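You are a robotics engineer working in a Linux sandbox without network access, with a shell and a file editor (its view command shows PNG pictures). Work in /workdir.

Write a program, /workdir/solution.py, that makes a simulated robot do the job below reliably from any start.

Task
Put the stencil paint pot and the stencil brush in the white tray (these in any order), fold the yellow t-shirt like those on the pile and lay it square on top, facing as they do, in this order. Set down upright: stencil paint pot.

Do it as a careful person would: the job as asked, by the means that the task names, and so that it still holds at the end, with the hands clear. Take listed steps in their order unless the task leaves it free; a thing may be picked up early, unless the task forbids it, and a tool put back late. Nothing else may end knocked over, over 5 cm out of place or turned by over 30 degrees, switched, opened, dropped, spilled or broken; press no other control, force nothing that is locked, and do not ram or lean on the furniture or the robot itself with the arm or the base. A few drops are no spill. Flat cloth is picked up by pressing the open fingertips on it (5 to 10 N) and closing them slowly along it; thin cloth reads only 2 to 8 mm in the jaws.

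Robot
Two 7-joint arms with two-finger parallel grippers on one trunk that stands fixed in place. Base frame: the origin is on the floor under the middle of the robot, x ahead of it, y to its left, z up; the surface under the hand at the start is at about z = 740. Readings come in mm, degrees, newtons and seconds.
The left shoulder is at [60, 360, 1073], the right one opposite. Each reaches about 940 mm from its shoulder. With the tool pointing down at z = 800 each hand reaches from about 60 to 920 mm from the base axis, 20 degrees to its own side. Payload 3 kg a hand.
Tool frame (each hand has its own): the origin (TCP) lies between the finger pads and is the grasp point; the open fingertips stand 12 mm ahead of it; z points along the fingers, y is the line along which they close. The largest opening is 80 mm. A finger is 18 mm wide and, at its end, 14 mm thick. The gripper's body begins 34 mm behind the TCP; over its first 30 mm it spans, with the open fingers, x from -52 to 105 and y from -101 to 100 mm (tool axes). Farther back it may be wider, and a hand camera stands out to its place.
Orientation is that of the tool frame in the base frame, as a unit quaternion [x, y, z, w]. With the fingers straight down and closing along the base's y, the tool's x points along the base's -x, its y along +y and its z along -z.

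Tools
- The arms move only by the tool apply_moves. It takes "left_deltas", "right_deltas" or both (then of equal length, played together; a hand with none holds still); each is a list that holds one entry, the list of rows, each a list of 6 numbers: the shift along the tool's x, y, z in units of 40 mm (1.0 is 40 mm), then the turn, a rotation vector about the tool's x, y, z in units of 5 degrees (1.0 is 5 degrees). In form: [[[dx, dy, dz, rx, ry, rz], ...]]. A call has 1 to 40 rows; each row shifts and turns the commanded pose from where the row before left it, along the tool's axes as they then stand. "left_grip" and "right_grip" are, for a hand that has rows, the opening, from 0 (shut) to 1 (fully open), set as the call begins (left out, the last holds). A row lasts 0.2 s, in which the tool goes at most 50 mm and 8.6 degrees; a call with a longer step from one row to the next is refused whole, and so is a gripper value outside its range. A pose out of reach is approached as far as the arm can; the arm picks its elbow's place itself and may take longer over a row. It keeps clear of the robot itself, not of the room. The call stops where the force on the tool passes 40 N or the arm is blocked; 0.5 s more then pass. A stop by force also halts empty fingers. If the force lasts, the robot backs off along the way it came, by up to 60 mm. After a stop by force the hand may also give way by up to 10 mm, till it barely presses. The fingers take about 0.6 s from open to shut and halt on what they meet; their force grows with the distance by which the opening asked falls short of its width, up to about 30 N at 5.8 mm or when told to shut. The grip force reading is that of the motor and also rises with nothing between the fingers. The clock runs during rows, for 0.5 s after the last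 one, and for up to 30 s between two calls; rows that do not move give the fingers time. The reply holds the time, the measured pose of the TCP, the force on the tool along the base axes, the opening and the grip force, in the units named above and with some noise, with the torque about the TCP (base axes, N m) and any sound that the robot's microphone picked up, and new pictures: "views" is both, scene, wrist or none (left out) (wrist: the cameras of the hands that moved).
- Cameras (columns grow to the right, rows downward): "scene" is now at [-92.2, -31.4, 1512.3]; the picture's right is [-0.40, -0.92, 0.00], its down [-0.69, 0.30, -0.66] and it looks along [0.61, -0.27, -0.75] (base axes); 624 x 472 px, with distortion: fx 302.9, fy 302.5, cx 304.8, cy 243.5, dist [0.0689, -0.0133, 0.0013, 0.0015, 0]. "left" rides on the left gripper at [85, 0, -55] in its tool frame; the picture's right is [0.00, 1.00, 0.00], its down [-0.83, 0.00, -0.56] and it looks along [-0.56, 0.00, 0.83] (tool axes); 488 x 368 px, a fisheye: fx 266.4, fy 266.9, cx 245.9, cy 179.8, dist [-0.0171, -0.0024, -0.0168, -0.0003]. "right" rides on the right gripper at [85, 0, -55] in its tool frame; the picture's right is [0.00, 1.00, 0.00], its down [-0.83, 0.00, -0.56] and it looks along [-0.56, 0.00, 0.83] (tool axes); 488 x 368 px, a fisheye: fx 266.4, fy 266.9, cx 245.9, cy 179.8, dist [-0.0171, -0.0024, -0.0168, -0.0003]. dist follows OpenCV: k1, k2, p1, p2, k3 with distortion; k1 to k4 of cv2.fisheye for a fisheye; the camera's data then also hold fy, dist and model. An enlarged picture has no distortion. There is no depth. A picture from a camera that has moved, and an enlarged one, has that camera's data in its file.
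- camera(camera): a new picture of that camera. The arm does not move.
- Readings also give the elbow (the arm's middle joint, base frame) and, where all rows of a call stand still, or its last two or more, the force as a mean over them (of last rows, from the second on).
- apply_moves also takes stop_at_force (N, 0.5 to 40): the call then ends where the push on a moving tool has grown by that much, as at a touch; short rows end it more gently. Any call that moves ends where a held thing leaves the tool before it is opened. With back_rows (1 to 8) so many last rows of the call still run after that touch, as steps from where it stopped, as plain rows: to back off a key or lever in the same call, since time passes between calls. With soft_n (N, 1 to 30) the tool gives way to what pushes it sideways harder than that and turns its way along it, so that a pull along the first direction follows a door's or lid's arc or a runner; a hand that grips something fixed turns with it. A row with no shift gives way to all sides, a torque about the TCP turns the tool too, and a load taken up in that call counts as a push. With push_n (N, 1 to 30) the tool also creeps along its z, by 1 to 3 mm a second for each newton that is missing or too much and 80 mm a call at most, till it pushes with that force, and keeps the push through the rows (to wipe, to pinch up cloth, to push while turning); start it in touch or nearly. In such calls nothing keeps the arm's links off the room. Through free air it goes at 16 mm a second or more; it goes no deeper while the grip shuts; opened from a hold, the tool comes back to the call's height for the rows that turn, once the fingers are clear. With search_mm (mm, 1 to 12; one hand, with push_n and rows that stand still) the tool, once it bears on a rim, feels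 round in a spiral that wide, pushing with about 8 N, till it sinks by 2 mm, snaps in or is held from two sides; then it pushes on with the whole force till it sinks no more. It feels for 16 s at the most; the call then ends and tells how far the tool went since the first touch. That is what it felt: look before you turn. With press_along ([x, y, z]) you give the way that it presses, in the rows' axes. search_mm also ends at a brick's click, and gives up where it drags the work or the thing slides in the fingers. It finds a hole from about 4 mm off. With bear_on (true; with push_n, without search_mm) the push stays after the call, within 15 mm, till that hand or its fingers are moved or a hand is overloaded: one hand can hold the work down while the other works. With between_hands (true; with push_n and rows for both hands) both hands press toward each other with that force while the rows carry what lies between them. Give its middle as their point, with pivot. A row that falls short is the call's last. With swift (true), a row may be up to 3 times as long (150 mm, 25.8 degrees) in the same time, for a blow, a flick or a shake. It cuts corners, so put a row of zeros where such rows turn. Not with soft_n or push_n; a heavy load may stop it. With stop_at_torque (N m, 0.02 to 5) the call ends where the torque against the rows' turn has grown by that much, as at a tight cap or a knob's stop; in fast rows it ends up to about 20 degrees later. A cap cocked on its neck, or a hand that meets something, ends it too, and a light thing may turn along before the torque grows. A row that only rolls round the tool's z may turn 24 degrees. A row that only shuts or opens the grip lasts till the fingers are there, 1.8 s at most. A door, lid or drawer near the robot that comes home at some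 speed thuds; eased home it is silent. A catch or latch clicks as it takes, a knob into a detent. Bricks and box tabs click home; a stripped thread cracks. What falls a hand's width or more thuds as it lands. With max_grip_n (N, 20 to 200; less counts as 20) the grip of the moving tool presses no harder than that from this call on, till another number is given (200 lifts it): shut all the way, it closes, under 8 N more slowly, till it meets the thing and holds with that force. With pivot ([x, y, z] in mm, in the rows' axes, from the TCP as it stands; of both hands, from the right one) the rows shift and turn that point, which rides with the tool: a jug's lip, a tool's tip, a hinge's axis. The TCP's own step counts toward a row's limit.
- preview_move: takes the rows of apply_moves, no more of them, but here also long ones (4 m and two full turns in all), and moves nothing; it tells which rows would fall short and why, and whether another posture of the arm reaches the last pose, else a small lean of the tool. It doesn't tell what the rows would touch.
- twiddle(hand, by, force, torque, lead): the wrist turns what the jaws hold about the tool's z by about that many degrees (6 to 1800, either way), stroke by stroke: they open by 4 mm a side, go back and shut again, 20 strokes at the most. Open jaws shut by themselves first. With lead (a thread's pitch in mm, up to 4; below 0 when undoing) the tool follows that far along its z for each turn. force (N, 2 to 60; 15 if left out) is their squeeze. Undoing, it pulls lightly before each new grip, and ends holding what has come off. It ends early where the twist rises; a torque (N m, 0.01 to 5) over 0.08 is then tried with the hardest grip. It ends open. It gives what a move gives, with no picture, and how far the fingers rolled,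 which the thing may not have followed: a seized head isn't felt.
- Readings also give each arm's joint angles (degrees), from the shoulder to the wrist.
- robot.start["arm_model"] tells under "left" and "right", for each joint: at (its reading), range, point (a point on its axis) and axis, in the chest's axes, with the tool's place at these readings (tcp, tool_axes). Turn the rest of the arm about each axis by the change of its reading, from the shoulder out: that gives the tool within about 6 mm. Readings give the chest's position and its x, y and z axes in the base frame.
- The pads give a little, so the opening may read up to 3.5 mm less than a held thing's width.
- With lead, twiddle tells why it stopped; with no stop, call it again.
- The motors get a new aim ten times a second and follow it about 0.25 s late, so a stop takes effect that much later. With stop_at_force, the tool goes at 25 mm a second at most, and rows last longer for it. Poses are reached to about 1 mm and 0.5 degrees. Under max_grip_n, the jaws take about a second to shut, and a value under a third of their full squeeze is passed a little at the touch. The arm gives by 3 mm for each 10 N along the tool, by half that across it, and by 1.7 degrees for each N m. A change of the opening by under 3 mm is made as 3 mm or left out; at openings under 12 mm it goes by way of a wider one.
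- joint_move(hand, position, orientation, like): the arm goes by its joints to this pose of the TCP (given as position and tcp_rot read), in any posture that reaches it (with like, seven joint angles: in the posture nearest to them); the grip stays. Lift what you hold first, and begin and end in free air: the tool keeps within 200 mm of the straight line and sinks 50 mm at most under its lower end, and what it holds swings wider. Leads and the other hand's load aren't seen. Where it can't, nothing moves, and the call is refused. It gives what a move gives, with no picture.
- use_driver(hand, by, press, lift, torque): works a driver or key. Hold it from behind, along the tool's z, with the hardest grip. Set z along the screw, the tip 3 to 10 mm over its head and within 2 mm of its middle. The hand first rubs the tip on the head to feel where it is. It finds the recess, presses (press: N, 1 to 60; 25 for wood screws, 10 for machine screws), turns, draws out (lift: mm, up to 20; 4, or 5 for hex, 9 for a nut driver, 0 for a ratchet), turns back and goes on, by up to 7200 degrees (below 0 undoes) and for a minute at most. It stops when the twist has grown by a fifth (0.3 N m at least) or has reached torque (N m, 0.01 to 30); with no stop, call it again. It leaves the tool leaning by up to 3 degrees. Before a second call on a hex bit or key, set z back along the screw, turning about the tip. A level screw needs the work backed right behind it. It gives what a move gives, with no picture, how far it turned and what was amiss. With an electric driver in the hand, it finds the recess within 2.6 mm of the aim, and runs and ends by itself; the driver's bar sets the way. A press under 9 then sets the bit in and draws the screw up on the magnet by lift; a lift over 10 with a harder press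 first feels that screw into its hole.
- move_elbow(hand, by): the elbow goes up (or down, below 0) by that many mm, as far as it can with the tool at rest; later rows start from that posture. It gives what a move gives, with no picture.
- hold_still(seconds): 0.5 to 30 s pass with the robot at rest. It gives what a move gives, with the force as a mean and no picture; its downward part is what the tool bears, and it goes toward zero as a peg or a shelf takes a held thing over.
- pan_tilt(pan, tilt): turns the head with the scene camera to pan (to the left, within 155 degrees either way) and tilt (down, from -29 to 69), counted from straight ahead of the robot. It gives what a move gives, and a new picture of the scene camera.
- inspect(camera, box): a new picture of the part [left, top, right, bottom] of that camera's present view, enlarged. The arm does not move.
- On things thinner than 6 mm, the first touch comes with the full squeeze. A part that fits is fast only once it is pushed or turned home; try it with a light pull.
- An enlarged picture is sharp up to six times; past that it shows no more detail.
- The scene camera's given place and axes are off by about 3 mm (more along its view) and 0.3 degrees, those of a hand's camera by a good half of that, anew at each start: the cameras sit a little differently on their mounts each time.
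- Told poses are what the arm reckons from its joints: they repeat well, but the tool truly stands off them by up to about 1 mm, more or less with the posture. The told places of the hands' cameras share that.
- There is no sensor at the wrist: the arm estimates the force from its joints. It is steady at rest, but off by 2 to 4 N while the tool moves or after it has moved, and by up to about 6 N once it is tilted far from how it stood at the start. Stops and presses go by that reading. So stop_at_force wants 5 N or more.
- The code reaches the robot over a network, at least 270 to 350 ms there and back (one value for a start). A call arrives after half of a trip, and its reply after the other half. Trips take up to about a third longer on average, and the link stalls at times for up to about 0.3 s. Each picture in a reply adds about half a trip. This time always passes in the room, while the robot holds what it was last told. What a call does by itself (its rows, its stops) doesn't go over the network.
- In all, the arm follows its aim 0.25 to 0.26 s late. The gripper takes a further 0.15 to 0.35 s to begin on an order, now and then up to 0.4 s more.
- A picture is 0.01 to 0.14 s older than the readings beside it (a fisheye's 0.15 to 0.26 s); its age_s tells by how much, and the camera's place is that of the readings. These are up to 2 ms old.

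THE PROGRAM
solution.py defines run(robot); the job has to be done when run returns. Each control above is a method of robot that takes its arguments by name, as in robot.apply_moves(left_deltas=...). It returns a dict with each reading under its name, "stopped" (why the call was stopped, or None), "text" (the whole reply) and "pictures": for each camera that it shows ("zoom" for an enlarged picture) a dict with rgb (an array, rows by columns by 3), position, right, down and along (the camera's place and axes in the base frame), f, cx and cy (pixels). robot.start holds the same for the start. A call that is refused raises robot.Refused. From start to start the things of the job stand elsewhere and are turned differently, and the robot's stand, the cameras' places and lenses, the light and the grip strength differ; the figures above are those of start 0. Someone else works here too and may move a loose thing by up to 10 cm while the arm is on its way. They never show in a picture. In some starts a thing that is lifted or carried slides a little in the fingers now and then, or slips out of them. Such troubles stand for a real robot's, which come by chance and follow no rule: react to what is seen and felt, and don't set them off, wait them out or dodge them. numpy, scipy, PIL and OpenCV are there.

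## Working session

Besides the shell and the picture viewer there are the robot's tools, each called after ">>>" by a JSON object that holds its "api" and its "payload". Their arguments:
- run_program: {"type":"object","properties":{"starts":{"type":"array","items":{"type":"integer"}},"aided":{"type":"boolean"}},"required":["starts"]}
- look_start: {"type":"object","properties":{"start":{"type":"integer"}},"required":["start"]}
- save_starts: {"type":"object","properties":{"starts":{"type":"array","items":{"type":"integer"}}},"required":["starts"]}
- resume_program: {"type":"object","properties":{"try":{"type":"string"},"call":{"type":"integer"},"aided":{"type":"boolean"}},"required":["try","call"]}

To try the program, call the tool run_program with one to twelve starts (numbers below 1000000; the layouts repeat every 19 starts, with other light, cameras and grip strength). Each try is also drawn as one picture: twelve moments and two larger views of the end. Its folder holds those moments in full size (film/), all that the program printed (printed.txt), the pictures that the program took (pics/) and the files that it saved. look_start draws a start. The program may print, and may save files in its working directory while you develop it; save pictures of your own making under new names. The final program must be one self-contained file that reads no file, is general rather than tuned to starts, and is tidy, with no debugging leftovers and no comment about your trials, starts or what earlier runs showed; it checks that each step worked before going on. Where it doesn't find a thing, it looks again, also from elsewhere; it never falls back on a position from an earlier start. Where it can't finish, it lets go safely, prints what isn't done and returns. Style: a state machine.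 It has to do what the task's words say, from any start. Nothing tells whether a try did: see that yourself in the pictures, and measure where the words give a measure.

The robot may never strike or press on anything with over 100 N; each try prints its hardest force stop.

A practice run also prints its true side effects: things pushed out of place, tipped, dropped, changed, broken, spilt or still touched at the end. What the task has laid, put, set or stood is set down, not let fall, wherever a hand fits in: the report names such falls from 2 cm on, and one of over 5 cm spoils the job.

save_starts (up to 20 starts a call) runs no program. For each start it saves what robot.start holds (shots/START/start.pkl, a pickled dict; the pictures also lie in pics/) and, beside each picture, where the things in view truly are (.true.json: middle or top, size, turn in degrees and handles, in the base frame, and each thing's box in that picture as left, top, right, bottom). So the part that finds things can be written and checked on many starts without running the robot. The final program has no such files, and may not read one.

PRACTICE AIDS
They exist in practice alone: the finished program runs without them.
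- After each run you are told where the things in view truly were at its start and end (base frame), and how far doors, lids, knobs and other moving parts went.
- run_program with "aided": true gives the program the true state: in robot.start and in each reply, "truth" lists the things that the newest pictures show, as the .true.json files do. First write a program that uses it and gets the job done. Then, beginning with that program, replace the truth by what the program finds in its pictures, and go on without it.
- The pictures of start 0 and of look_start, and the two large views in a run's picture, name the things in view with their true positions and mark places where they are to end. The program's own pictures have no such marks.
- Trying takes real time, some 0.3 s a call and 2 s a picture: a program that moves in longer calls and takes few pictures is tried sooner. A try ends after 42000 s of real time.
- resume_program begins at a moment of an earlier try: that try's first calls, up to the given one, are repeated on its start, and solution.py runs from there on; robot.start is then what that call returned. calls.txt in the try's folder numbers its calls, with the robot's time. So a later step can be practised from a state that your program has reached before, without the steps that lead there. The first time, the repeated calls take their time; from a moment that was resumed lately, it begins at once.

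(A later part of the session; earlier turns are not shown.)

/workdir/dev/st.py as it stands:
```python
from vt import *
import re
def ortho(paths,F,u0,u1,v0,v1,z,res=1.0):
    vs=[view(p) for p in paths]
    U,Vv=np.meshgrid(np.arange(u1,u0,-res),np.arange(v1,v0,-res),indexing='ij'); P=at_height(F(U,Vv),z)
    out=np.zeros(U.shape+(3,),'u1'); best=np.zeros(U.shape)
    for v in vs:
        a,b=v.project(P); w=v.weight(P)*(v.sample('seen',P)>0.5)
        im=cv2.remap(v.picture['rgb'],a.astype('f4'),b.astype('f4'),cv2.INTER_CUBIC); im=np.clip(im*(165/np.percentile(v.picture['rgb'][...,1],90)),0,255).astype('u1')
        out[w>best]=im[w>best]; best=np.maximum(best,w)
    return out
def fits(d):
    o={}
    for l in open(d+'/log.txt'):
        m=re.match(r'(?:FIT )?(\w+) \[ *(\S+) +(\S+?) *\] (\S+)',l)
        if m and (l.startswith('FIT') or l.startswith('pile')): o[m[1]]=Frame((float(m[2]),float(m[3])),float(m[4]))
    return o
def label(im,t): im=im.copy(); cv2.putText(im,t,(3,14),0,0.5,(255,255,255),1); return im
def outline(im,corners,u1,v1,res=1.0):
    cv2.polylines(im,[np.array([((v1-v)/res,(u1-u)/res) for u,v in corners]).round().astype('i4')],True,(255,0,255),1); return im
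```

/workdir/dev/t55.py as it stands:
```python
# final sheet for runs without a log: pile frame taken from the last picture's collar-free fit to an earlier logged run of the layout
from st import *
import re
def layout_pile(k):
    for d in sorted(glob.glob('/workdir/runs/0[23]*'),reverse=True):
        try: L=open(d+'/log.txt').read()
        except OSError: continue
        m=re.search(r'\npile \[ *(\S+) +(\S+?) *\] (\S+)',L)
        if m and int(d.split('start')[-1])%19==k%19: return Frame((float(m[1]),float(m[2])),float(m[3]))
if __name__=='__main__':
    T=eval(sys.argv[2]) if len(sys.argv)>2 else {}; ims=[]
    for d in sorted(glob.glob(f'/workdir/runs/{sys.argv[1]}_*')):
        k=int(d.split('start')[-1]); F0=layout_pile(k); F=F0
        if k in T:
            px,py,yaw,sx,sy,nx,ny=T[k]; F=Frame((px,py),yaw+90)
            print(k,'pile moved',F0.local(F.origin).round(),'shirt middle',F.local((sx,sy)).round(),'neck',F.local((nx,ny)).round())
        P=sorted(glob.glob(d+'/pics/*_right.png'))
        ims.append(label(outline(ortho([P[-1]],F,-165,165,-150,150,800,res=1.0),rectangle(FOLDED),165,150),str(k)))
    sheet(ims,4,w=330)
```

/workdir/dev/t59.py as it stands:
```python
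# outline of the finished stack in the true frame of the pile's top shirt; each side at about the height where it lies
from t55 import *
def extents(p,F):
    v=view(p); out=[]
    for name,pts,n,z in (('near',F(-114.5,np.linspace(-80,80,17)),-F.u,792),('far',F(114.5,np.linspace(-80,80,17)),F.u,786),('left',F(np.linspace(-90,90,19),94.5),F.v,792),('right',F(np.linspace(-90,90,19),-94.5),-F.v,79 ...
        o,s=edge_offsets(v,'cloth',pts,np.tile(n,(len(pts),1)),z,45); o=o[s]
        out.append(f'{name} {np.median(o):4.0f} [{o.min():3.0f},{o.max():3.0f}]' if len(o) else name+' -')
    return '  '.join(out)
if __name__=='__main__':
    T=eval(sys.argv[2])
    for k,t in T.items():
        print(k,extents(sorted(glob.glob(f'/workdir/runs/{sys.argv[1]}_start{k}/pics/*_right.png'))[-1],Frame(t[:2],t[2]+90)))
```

>>> {"api": "run_program", "payload": {"starts": [380,381,382,383,384,385,386,397,399,402,403,405]}}

```text
start 380: the program ran to its end; ended at 255 s after 99 calls; force stops 0; side effects: none; picture: runs/040_start380/film.png
truly, at the start (base frame, mm): stencil paint pot middle [577.0, 27.0, 766.0], turned 112.0 degrees; white tray inside top [755.0, 33.0, 744.0], turned -117.0 degrees; stencil brush middle [429.0, -153.0, 782.0], turned -145.0 degrees; yellow t-shirt middle [659.0, -396.0, 742.0], its own corners (two of the hem, then the upper outer ends) [[423.0, -236.0, 742.0], [432.0, -569.0, 742.0], [781.0, -645.0, 743.0], [767.0, -140.0, 743.0]], the middle of its top edge [862.0, -390.0, 742.0], 100% lying open; white tray middle [755.0, 33.0, 760.0], turned -117.0 degrees
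truly, at the end (base frame, mm): stencil paint pot middle [742.0, 0.0, 770.0], turned 119.0 degrees; white tray inside top [755.0, 33.0, 744.0], turned -117.0 degrees; stencil brush middle [748.0, 82.0, 786.0], turned -146.0 degrees; yellow t-shirt middle [569.0, -804.0, 793.0], its own corners (two of the hem, then the upper outer ends) [[674.0, -818.0, 784.0], [640.0, -877.0, 790.0], [587.0, -793.0, 793.0], [579.0, -879.0, 804.0]], the middle of its top edge [676.0, -847.0, 781.0], 29% lying open; folded yellow t-shirt middle [571.0, -803.0, 771.0], turned -112.0 degrees; folded yellow t-shirt middle [581.0, -799.0, 750.0], turned -115.0 degrees
Done.

start 381: the program ran to its end; ended at 253 s after 102 calls; force stops 0; side effects: none; picture: runs/040_start381/film.png
truly, at the start (base frame, mm): stencil paint pot middle [467.0, 76.0, 766.0], turned 13.0 degrees; white tray inside top [764.0, 139.0, 744.0], turned -107.0 degrees; stencil brush middle [599.0, 117.0, 782.0], turned 178.0 degrees; yellow t-shirt middle [671.0, -240.0, 742.0], its own corners (two of the hem, then the upper outer ends) [[408.0, -131.0, 742.0], [484.0, -455.0, 742.0], [840.0, -460.0, 743.0], [725.0, 32.0, 743.0]], the middle of its top edge [869.0, -194.0, 742.0], 100% lying open; white tray middle [764.0, 139.0, 760.0], turned -107.0 degrees; folded yellow t-shirt middle [541.0, -590.0, 771.0], turned -115.0 degrees
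truly, at the end (base frame, mm): stencil paint pot middle [760.0, 107.0, 770.0], turned 15.0 degrees; white tray inside top [764.0, 139.0, 744.0], turned -107.0 degrees; stencil brush middle [749.0, 188.0, 786.0], turned -175.0 degrees; yellow t-shirt middle [540.0, -587.0, 794.0], its own corners (two of the hem, then the upper outer ends) [[651.0, -594.0, 786.0], [589.0, -687.0, 791.0], [567.0, -568.0, 790.0], [548.0, -659.0, 799.0]], the middle of its top edge [645.0, -635.0, 782.0], 28% lying open; folded yellow t-shirt middle [541.0, -589.0, 771.0], turned -115.0 degrees; folded yellow t-shirt middle [550.0, -585.0, 750.0], turned -118.0 degrees; white tray middle [764.0, 139.0, 760.0], turned -107.0 degrees
Done.

start 382: the program ran to its end; ended at 254 s after 101 calls; force stops 0; side effects: none; picture: runs/040_start382/film.png
truly, at the start (base frame, mm): stencil paint pot middle [426.0, 58.0, 766.0], turned -70.0 degrees; white tray inside top [802.0, 236.0, 744.0], turned -57.0 degrees; stencil brush middle [573.0, 248.0, 782.0], turned -64.0 degrees; yellow t-shirt middle [731.0, -197.0, 742.0], its own corners (two of the hem, then the upper outer ends) [[465.0, -96.0, 742.0], [550.0, -418.0, 742.0], [906.0, -412.0, 743.0], [777.0, 76.0, 743.0]], the middle of its top edge [927.0, -146.0, 742.0], 100% lying open; white tray middle [802.0, 236.0, 760.0], turned -57.0 degrees
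truly, at the end (base frame, mm): stencil paint pot middle [823.0, 207.0, 770.0], turned -70.0 degrees; white tray inside top [802.0, 236.0, 744.0], turned -57.0 degrees; stencil brush middle [807.0, 287.0, 786.0], turned -62.0 degrees; yellow t-shirt middle [605.0, -661.0, 793.0], its own corners (two of the hem, then the upper outer ends) [[706.0, -669.0, 789.0], [688.0, -714.0, 791.0], [631.0, -628.0, 790.0], [625.0, -732.0, 798.0]], the middle of its top edge [717.0, -687.0, 783.0], 27% lying open; folded yellow t-shirt middle [610.0, -667.0, 771.0], turned -104.0 degrees; folded yellow t-shirt middle [620.0, -667.0, 750.0], turned -107.0 degrees; white tray middle [802.0, 236.0, 760.0], turned -57.0 degrees
Done.

start 383: the program ran to its end; ended at 293 s after 111 calls; force stops 0; side effects: none; picture: runs/040_start383/film.png
truly, at the start (base frame, mm): stencil paint pot middle [471.0, 50.0, 766.0], turned -8.0 degrees; white tray inside top [819.0, 114.0, 744.0], turned -71.0 degrees; stencil brush middle [609.0, 90.0, 782.0], turned -15.0 degrees; yellow t-shirt middle [678.0, -316.0, 742.0], its own corners (two of the hem, then the upper outer ends) [[430.0, -176.0, 742.0], [466.0, -507.0, 742.0], [820.0, -554.0, 743.0], [764.0, -53.0, 743.0]], the middle of its top edge [880.0, -294.0, 742.0], 100% lying open; white tray middle [819.0, 114.0, 760.0], turned -71.0 degrees
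truly, at the end (base frame, mm): stencil paint pot middle [805.0, 93.0, 770.0], turned -4.0 degrees; white tray inside top [819.0, 114.0, 744.0], turned -71.0 degrees; stencil brush middle [813.0, 145.0, 757.0], turned -68.0 degrees; yellow t-shirt middle [772.0, -731.0, 792.0], its own corners (two of the hem, then the upper outer ends) [[869.0, -698.0, 785.0], [874.0, -768.0, 789.0], [787.0, -689.0, 790.0], [815.0, -794.0, 804.0]], the middle of its top edge [888.0, -733.0, 783.0], 27% lying open; folded yellow t-shirt middle [781.0, -737.0, 771.0], turned -92.0 degrees; folded yellow t-shirt middle [791.0, -736.0, 750.0], turned -95.0 degrees
Setback: the stencil brush slipped from the fingers
Done.

start 384: the program ran to its end; ended at 255 s after 101 calls; force stops 0; side effects: none; picture: runs/040_start384/film.png
truly, at the start (base frame, mm): stencil paint pot middle [642.0, 60.0, 766.0], turned -145.0 degrees; white tray inside top [805.0, 196.0, 744.0], turned -98.0 degrees; stencil brush middle [578.0, 274.0, 782.0], turned -46.0 degrees; yellow t-shirt middle [657.0, -246.0, 742.0], its own corners (two of the hem, then the upper outer ends) [[425.0, -80.0, 742.0], [426.0, -413.0, 742.0], [772.0, -498.0, 743.0], [771.0, 7.0, 743.0]], the middle of its top edge [860.0, -245.0, 742.0], 100% lying open; white tray middle [805.0, 196.0, 760.0], turned -98.0 degrees
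truly, at the end (base frame, mm): stencil paint pot middle [805.0, 160.0, 770.0], turned -145.0 degrees; white tray inside top [805.0, 196.0, 744.0], turned -98.0 degrees; stencil brush middle [838.0, 232.0, 786.0], turned -48.0 degrees; yellow t-shirt middle [678.0, -736.0, 794.0], its own corners (two of the hem, then the upper outer ends) [[741.0, -659.0, 783.0], [776.0, -711.0, 788.0], [676.0, -691.0, 791.0], [745.0, -770.0, 802.0]], the middle of its top edge [778.0, -675.0, 782.0], 28% lying open; folded yellow t-shirt middle [680.0, -730.0, 771.0], turned -62.0 degrees; folded yellow t-shirt middle [696.0, -721.0, 750.0], turned -66.0 degrees; white tray middle [805.0, 196.0, 760.0], turned -98.0 degrees
Done.

start 385: the program ran to its end; ended at 248 s after 101 calls; force stops 0; side effects: none; picture: runs/040_start385/film.png
truly, at the start (base frame, mm): stencil paint pot middle [559.0, 21.0, 766.0], turned 111.0 degrees; white tray inside top [725.0, 159.0, 744.0], turned -73.0 degrees; stencil brush middle [583.0, 368.0, 782.0], turned -22.0 degrees; yellow t-shirt middle [788.0, -217.0, 742.0], its own corners (two of the hem, then the upper outer ends) [[534.0, -88.0, 742.0], [585.0, -417.0, 742.0], [940.0, -449.0, 743.0], [862.0, 49.0, 743.0]], the middle of its top edge [989.0, -186.0, 742.0], 100% lying open; white tray middle [725.0, 159.0, 760.0], turned -73.0 degrees; folded yellow t-shirt middle [624.0, -537.0, 771.0], turned -100.0 degrees
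truly, at the end (base frame, mm): stencil paint pot middle [735.0, 125.0, 770.0], turned 113.0 degrees; white tray inside top [725.0, 159.0, 744.0], turned -73.0 degrees; stencil brush middle [744.0, 204.0, 786.0], turned -25.0 degrees; yellow t-shirt middle [615.0, -533.0, 794.0], its own corners (two of the hem, then the upper outer ends) [[714.0, -516.0, 785.0], [696.0, -581.0, 791.0], [641.0, -499.0, 796.0], [649.0, -599.0, 801.0]], the middle of its top edge [735.0, -555.0, 782.0], 28% lying open; folded yellow t-shirt middle [624.0, -537.0, 771.0], turned -100.0 degrees; folded yellow t-shirt middle [634.0, -540.0, 750.0], turned -103.0 degrees; white tray middle [725.0, 159.0, 760.0], turned -73.0 degrees
Done.

start 386: the program ran to its end; ended at 279 s after 103 calls; force stops 0; side effects: none; picture: runs/040_start386/film.png
truly, at the start (base frame, mm): stencil paint pot middle [473.0, 173.0, 766.0], turned -66.0 degrees; white tray inside top [731.0, 85.0, 744.0], turned -172.0 degrees; stencil brush middle [592.0, 1.0, 782.0], turned 94.0 degrees; yellow t-shirt middle [687.0, -309.0, 742.0], its own corners (two of the hem, then the upper outer ends) [[444.0, -161.0, 742.0], [469.0, -493.0, 742.0], [821.0, -552.0, 743.0], [783.0, -49.0, 743.0]], the middle of its top edge [890.0, -294.0, 742.0], 100% lying open; white tray middle [731.0, 85.0, 760.0], turned -172.0 degrees
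truly, at the end (base frame, mm): stencil paint pot middle [700.0, 81.0, 770.0], turned -64.0 degrees; white tray inside top [731.0, 85.0, 744.0], turned -172.0 degrees; stencil brush middle [766.0, 121.0, 786.0], turned 91.0 degrees; yellow t-shirt middle [712.0, -771.0, 793.0], its own corners (two of the hem, then the upper outer ends) [[816.0, -753.0, 788.0], [798.0, -831.0, 789.0], [744.0, -743.0, 790.0], [732.0, -840.0, 807.0]], the middle of its top edge [828.0, -797.0, 783.0], 29% lying open; folded yellow t-shirt middle [728.0, -769.0, 771.0], turned -104.0 degrees; folded yellow t-shirt middle [739.0, -770.0, 750.0], turned -106.0 degrees; white tray middle [731.0, 85.0, 760.0], turned -172.0 degrees
Done.

start 397: the program ran to its end; ended at 237 s after 100 calls; force stops 0; side effects: none; picture: runs/040_start397/film.png
truly, at the start (base frame, mm): stencil paint pot middle [592.0, 117.0, 766.0], turned -104.0 degrees; white tray inside top [744.0, 296.0, 744.0], turned 160.0 degrees; stencil brush middle [514.0, 212.0, 782.0], turned -119.0 degrees; yellow t-shirt middle [681.0, -260.0, 742.0], its own corners (two of the hem, then the upper outer ends) [[433.0, -120.0, 742.0], [469.0, -451.0, 742.0], [823.0, -499.0, 743.0], [767.0, 3.0, 743.0]], the middle of its top edge [883.0, -238.0, 742.0], 100% lying open; white tray middle [744.0, 296.0, 760.0], turned 160.0 degrees
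truly, at the end (base frame, mm): stencil paint pot middle [778.0, 286.0, 770.0], turned -176.0 degrees; white tray inside top [744.0, 296.0, 744.0], turned 160.0 degrees; stencil brush middle [719.0, 338.0, 786.0], turned -122.0 degrees; yellow t-shirt middle [681.0, -661.0, 793.0], its own corners (two of the hem, then the upper outer ends) [[756.0, -598.0, 787.0], [784.0, -683.0, 792.0], [688.0, -600.0, 791.0], [740.0, -710.0, 802.0]], the middle of its top edge [796.0, -632.0, 779.0], 27% lying open; folded yellow t-shirt middle [682.0, -657.0, 771.0], turned -72.0 degrees; folded yellow t-shirt middle [692.0, -646.0, 750.0], turned -75.0 degrees; white tray middle [744.0, 296.0, 760.0], turned 160.0 degrees
Done.

start 399: the program ran to its end; ended at 250 s after 98 calls; force stops 0; side effects: none; picture: runs/040_start399/film.png
truly, at the start (base frame, mm): stencil paint pot middle [577.0, 28.0, 766.0], turned 112.0 degrees; white tray inside top [755.0, 34.0, 744.0], turned -117.0 degrees; stencil brush middle [429.0, -153.0, 782.0], turned -145.0 degrees; yellow t-shirt middle [660.0, -396.0, 742.0], its own corners (two of the hem, then the upper outer ends) [[423.0, -236.0, 742.0], [433.0, -569.0, 742.0], [781.0, -645.0, 743.0], [767.0, -140.0, 743.0]], the middle of its top edge [862.0, -390.0, 742.0], 100% lying open
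truly, at the end (base frame, mm): stencil paint pot middle [742.0, 0.0, 770.0], turned 119.0 degrees; white tray inside top [755.0, 34.0, 744.0], turned -117.0 degrees; stencil brush middle [747.0, 83.0, 786.0], turned -146.0 degrees; yellow t-shirt middle [566.0, -806.0, 793.0], its own corners (two of the hem, then the upper outer ends) [[678.0, -808.0, 786.0], [630.0, -884.0, 789.0], [621.0, -777.0, 793.0], [572.0, -877.0, 800.0]], the middle of its top edge [672.0, -854.0, 783.0], 28% lying open; folded yellow t-shirt middle [572.0, -803.0, 771.0], turned -112.0 degrees; folded yellow t-shirt middle [581.0, -799.0, 750.0], turned -115.0 degrees
Done.

start 402: the program ran to its end; ended at 269 s after 102 calls; force stops 0; side effects: none; picture: runs/040_start402/film.png
truly, at the start (base frame, mm): stencil paint pot middle [471.0, 50.0, 766.0], turned -8.0 degrees; white tray inside top [819.0, 114.0, 744.0], turned -71.0 degrees; stencil brush middle [609.0, 90.0, 782.0], turned -15.0 degrees; yellow t-shirt middle [678.0, -316.0, 742.0], its own corners (two of the hem, then the upper outer ends) [[430.0, -176.0, 742.0], [466.0, -507.0, 742.0], [820.0, -554.0, 743.0], [764.0, -53.0, 743.0]], the middle of its top edge [880.0, -294.0, 742.0], 100% lying open; white tray middle [819.0, 114.0, 760.0], turned -71.0 degrees
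truly, at the end (base frame, mm): stencil paint pot middle [805.0, 95.0, 770.0], turned -4.0 degrees; white tray inside top [819.0, 114.0, 744.0], turned -71.0 degrees; stencil brush middle [834.0, 161.0, 786.0], turned -22.0 degrees; yellow t-shirt middle [779.0, -736.0, 793.0], its own corners (two of the hem, then the upper outer ends) [[877.0, -703.0, 785.0], [862.0, -800.0, 790.0], [805.0, -683.0, 791.0], [820.0, -802.0, 805.0]], the middle of its top edge [899.0, -749.0, 777.0], 28% lying open; folded yellow t-shirt middle [781.0, -737.0, 771.0], turned -93.0 degrees; folded yellow t-shirt middle [791.0, -736.0, 750.0], turned -95.0 degrees
Done.

start 403: the program ran to its end; ended at 247 s after 100 calls; force stops 0; side effects: none; picture: runs/040_start403/film.png
truly, at the start (base frame, mm): stencil paint pot middle [642.0, 60.0, 766.0], turned -145.0 degrees; white tray inside top [805.0, 196.0, 744.0], turned -98.0 degrees; stencil brush middle [578.0, 274.0, 782.0], turned -46.0 degrees; yellow t-shirt middle [657.0, -246.0, 742.0], its own corners (two of the hem, then the upper outer ends) [[425.0, -80.0, 742.0], [426.0, -413.0, 742.0], [772.0, -498.0, 743.0], [771.0, 7.0, 743.0]], the middle of its top edge [860.0, -245.0, 742.0], 100% lying open; white tray middle [805.0, 196.0, 760.0], turned -98.0 degrees
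truly, at the end (base frame, mm): stencil paint pot middle [803.0, 160.0, 770.0], turned -145.0 degrees; white tray inside top [805.0, 196.0, 744.0], turned -98.0 degrees; stencil brush middle [837.0, 231.0, 786.0], turned -48.0 degrees; yellow t-shirt middle [683.0, -726.0, 794.0], its own corners (two of the hem, then the upper outer ends) [[746.0, -654.0, 787.0], [780.0, -714.0, 791.0], [676.0, -681.0, 790.0], [754.0, -757.0, 800.0]], the middle of its top edge [789.0, -666.0, 780.0], 28% lying open; folded yellow t-shirt middle [690.0, -726.0, 771.0], turned -63.0 degrees; folded yellow t-shirt middle [697.0, -721.0, 750.0], turned -66.0 degrees; white tray middle [805.0, 196.0, 760.0], turned -98.0 degrees
Done.

start 405: the program ran to its end; ended at 268 s after 103 calls; force stops 0; side effects: none; picture: runs/040_start405/film.png
truly, at the start (base frame, mm): stencil paint pot middle [473.0, 173.0, 766.0], turned -66.0 degrees; white tray inside top [731.0, 85.0, 744.0], turned -172.0 degrees; stencil brush middle [592.0, 1.0, 782.0], turned 94.0 degrees; yellow t-shirt middle [687.0, -309.0, 742.0], its own corners (two of the hem, then the upper outer ends) [[444.0, -161.0, 742.0], [469.0, -493.0, 742.0], [821.0, -552.0, 743.0], [783.0, -49.0, 743.0]], the middle of its top edge [890.0, -294.0, 742.0], 100% lying open; white tray middle [731.0, 85.0, 760.0], turned -172.0 degrees
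truly, at the end (base frame, mm): stencil paint pot middle [701.0, 79.0, 770.0], turned -64.0 degrees; white tray inside top [731.0, 85.0, 744.0], turned -172.0 degrees; stencil brush middle [766.0, 122.0, 786.0], turned 90.0 degrees; yellow t-shirt middle [720.0, -770.0, 793.0], its own corners (two of the hem, then the upper outer ends) [[826.0, -759.0, 786.0], [803.0, -834.0, 789.0], [750.0, -747.0, 790.0], [744.0, -842.0, 798.0]], the middle of its top edge [837.0, -799.0, 783.0], 29% lying open; folded yellow t-shirt middle [729.0, -769.0, 771.0], turned -103.0 degrees; folded yellow t-shirt middle [739.0, -770.0, 750.0], turned -106.0 degrees; white tray middle [731.0, 85.0, 760.0], turned -172.0 degrees
Done.
```

```bash
cd /workdir/dev; cmp ../solution.py old/solution_039.py && echo same
T="{380:(571,-803,-112,569,-804,676,-847),381:(541,-589,-115,540,-587,645,-635),382:(610,-667,-104,605,-661,717,-687),383:(781,-737,-92,772,-731,888,-733),384:(680,-730,-62,678,-736,778,-675),385:(624,-537,-100,615,-533,735,-555),386:(728,-769,-104,712,-771,828,-797),397:(682,-657,-72,681,-661,796,-632),399:(572,-803,-112,566,-806,672,-854),402:(781,-737,-93,779,-736,899,-749),403:(690,-726,-63,683,-726,789,-666),405:(729,-769,-103,720,-770,837,-799)}"
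rm -f /tmp/m.png; python3 t55.py 040 "$T"; python3 t59.py 040 "$T"; grep -nE "open\(|import |truth|log\(|start [0-9]|TODO|DBG" ../solution.py; grep -h . ../runs/039_*/printed.txt ../runs/040_*/printed.txt | sort | uniq -c
```

```text
same
380 pile moved [-2. -2.] shirt middle [-1. -2.] neck [114.  -1.]
381 pile moved [-4. -2.] shirt middle [-2.  1.] neck [114.   2.]
382 pile moved [-3. -3.] shirt middle [-6.  5.] neck [109.   6.]
383 pile moved [-4. -6.] shirt middle [-9.  6.] neck [107.   8.]
384 pile moved [-10.  -1.] shirt middle [-5. -4.] neck [112.   3.]
385 pile moved [ 2. -4.] shirt middle [-10.   2.] neck [112.   2.]
386 pile moved [-2. -4.] shirt middle [-15.  -6.] neck [104.  -3.]
397 pile moved [ 1. -0.] shirt middle [-2. -3.] neck [116. -11.]
399 pile moved [-1. -1.] shirt middle [-4. -5.] neck [112. -10.]
402 pile moved [-4. -6.] shirt middle [-2.  1.] neck [118.  -6.]
403 pile moved [ 1. -2.] shirt middle [-6.  3.] neck [115.   9.]
405 pile moved [-1. -4.] shirt middle [-9. -3.] neck [112.  -5.]
380 near   -5 [-19, -3]  far    1 [ -1, 12]  left    7 [  3,  8]  right    1 [ -4,  4]
381 near   -5 [-22, -1]  far    1 [ -1,  7]  left    8 [ -5, 10]  right   -4 [-10,  1]
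382 near   -6 [-12, -2]  far   -4 [-15,  5]  left    8 [  2, 10]  right   -7 [-11, -4]
383 near    0 [ -7,  1]  far   -7 [-19,  0]  left    5 [  4, 10]  right   -6 [-15, -5]
384 near    0 [-16,  1]  far   -4 [-10,  4]  left   -6 [ -7,  4]  right    3 [ -2,  8]
385 near    2 [ -6,  7]  far   -4 [-26,  1]  left    7 [ -4, 12]  right   -5 [-16, -3]
386 near    6 [ -1, 10]  far  -12 [-23, -3]  left   -8 [-18, -5]  right    6 [  0,  9]
397 near   -4 [-18, -2]  far   -1 [ -3,  8]  left   -7 [ -9, -5]  right   -1 [ -3,  4]
399 near    0 [-19,  2]  far   -4 [ -8,  6]  left   -2 [ -9,  4]  right    3 [-10, 10]
402 near   -5 [-15, -3]  far   -3 [ -6,  4]  left    1 [ -4,  3]  right   -7 [-13, -1]
403 near   -3 [-13,  2]  far   -4 [-15,  4]  left    2 [ -1,  8]  right   -5 [-15,  0]
405 near   -1 [ -8,  3]  far   -3 [ -7,  4]  left    2 [ -7,  6]  right    4 [ -4,  7]
8:import copy
9:import itertools
11:import cv2
12:import numpy as np
13:from scipy import ndimage, optimize
14:from scipy.spatial.transform import Rotation
298:        rgb = np.log(cv2.GaussianBlur(picture['rgb'].astype('f4'), (0, 0), 0.7) + 4)
     24 Done.
      1 Setback: the stencil brush slipped from the fingers
      2 Setback: the stencil paint pot slipped from the fingers
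```

View /tmp/m.png

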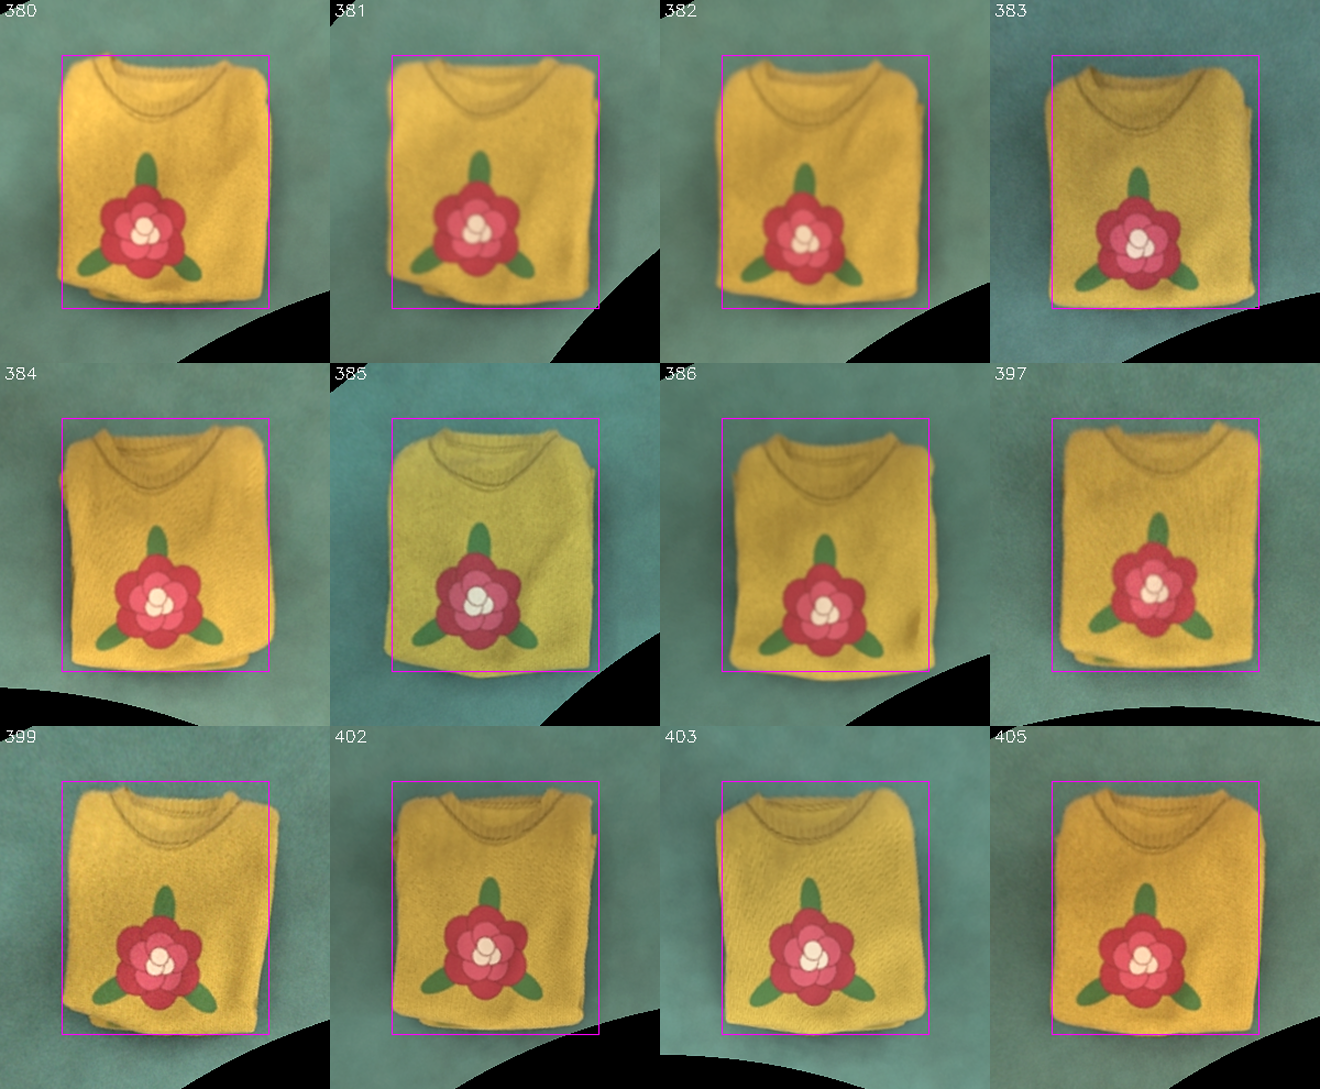

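View /workdir/runs/040_start383/film.png

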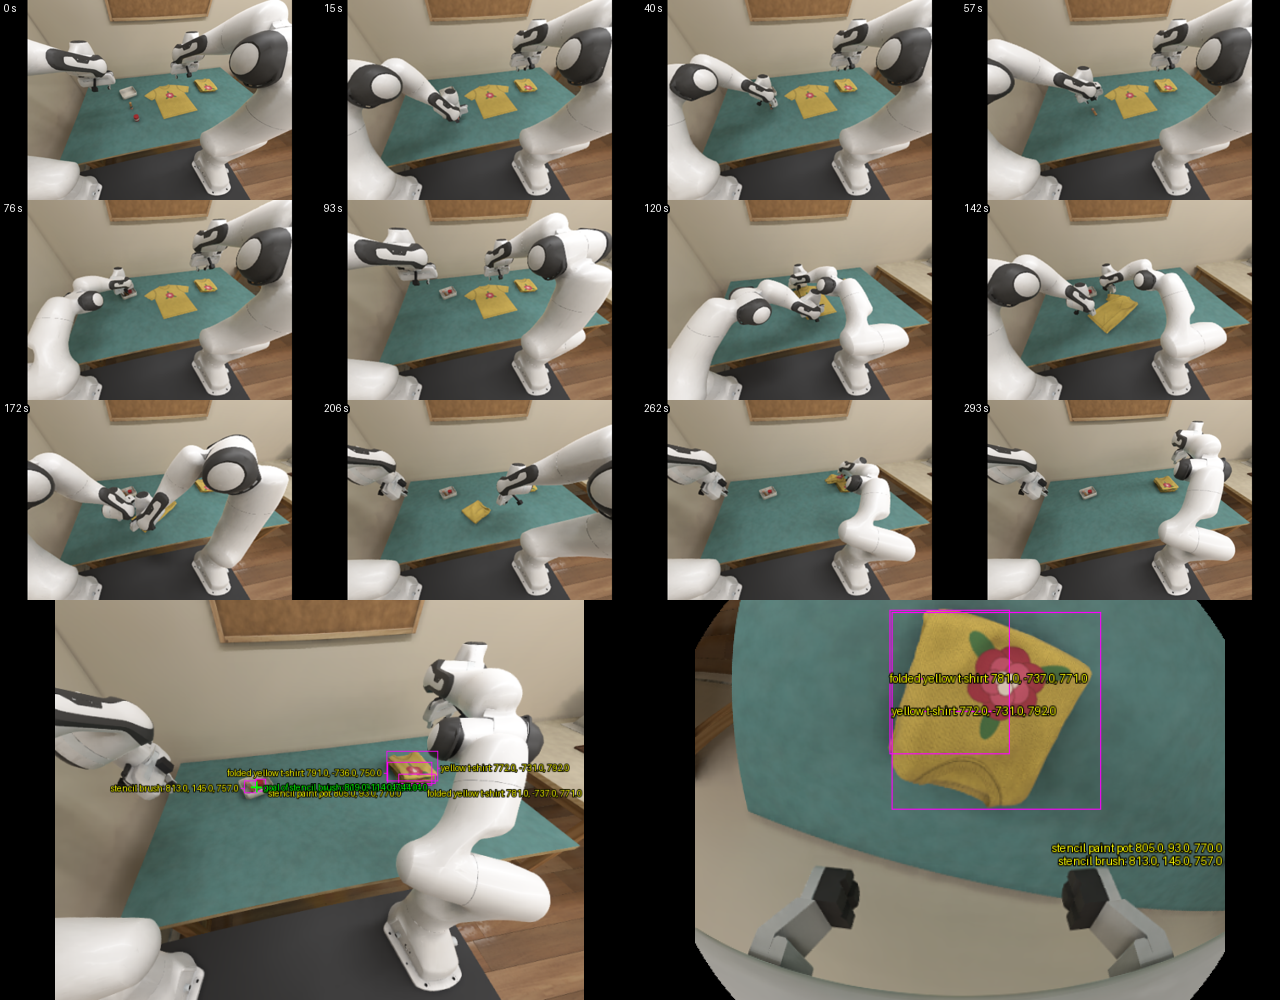

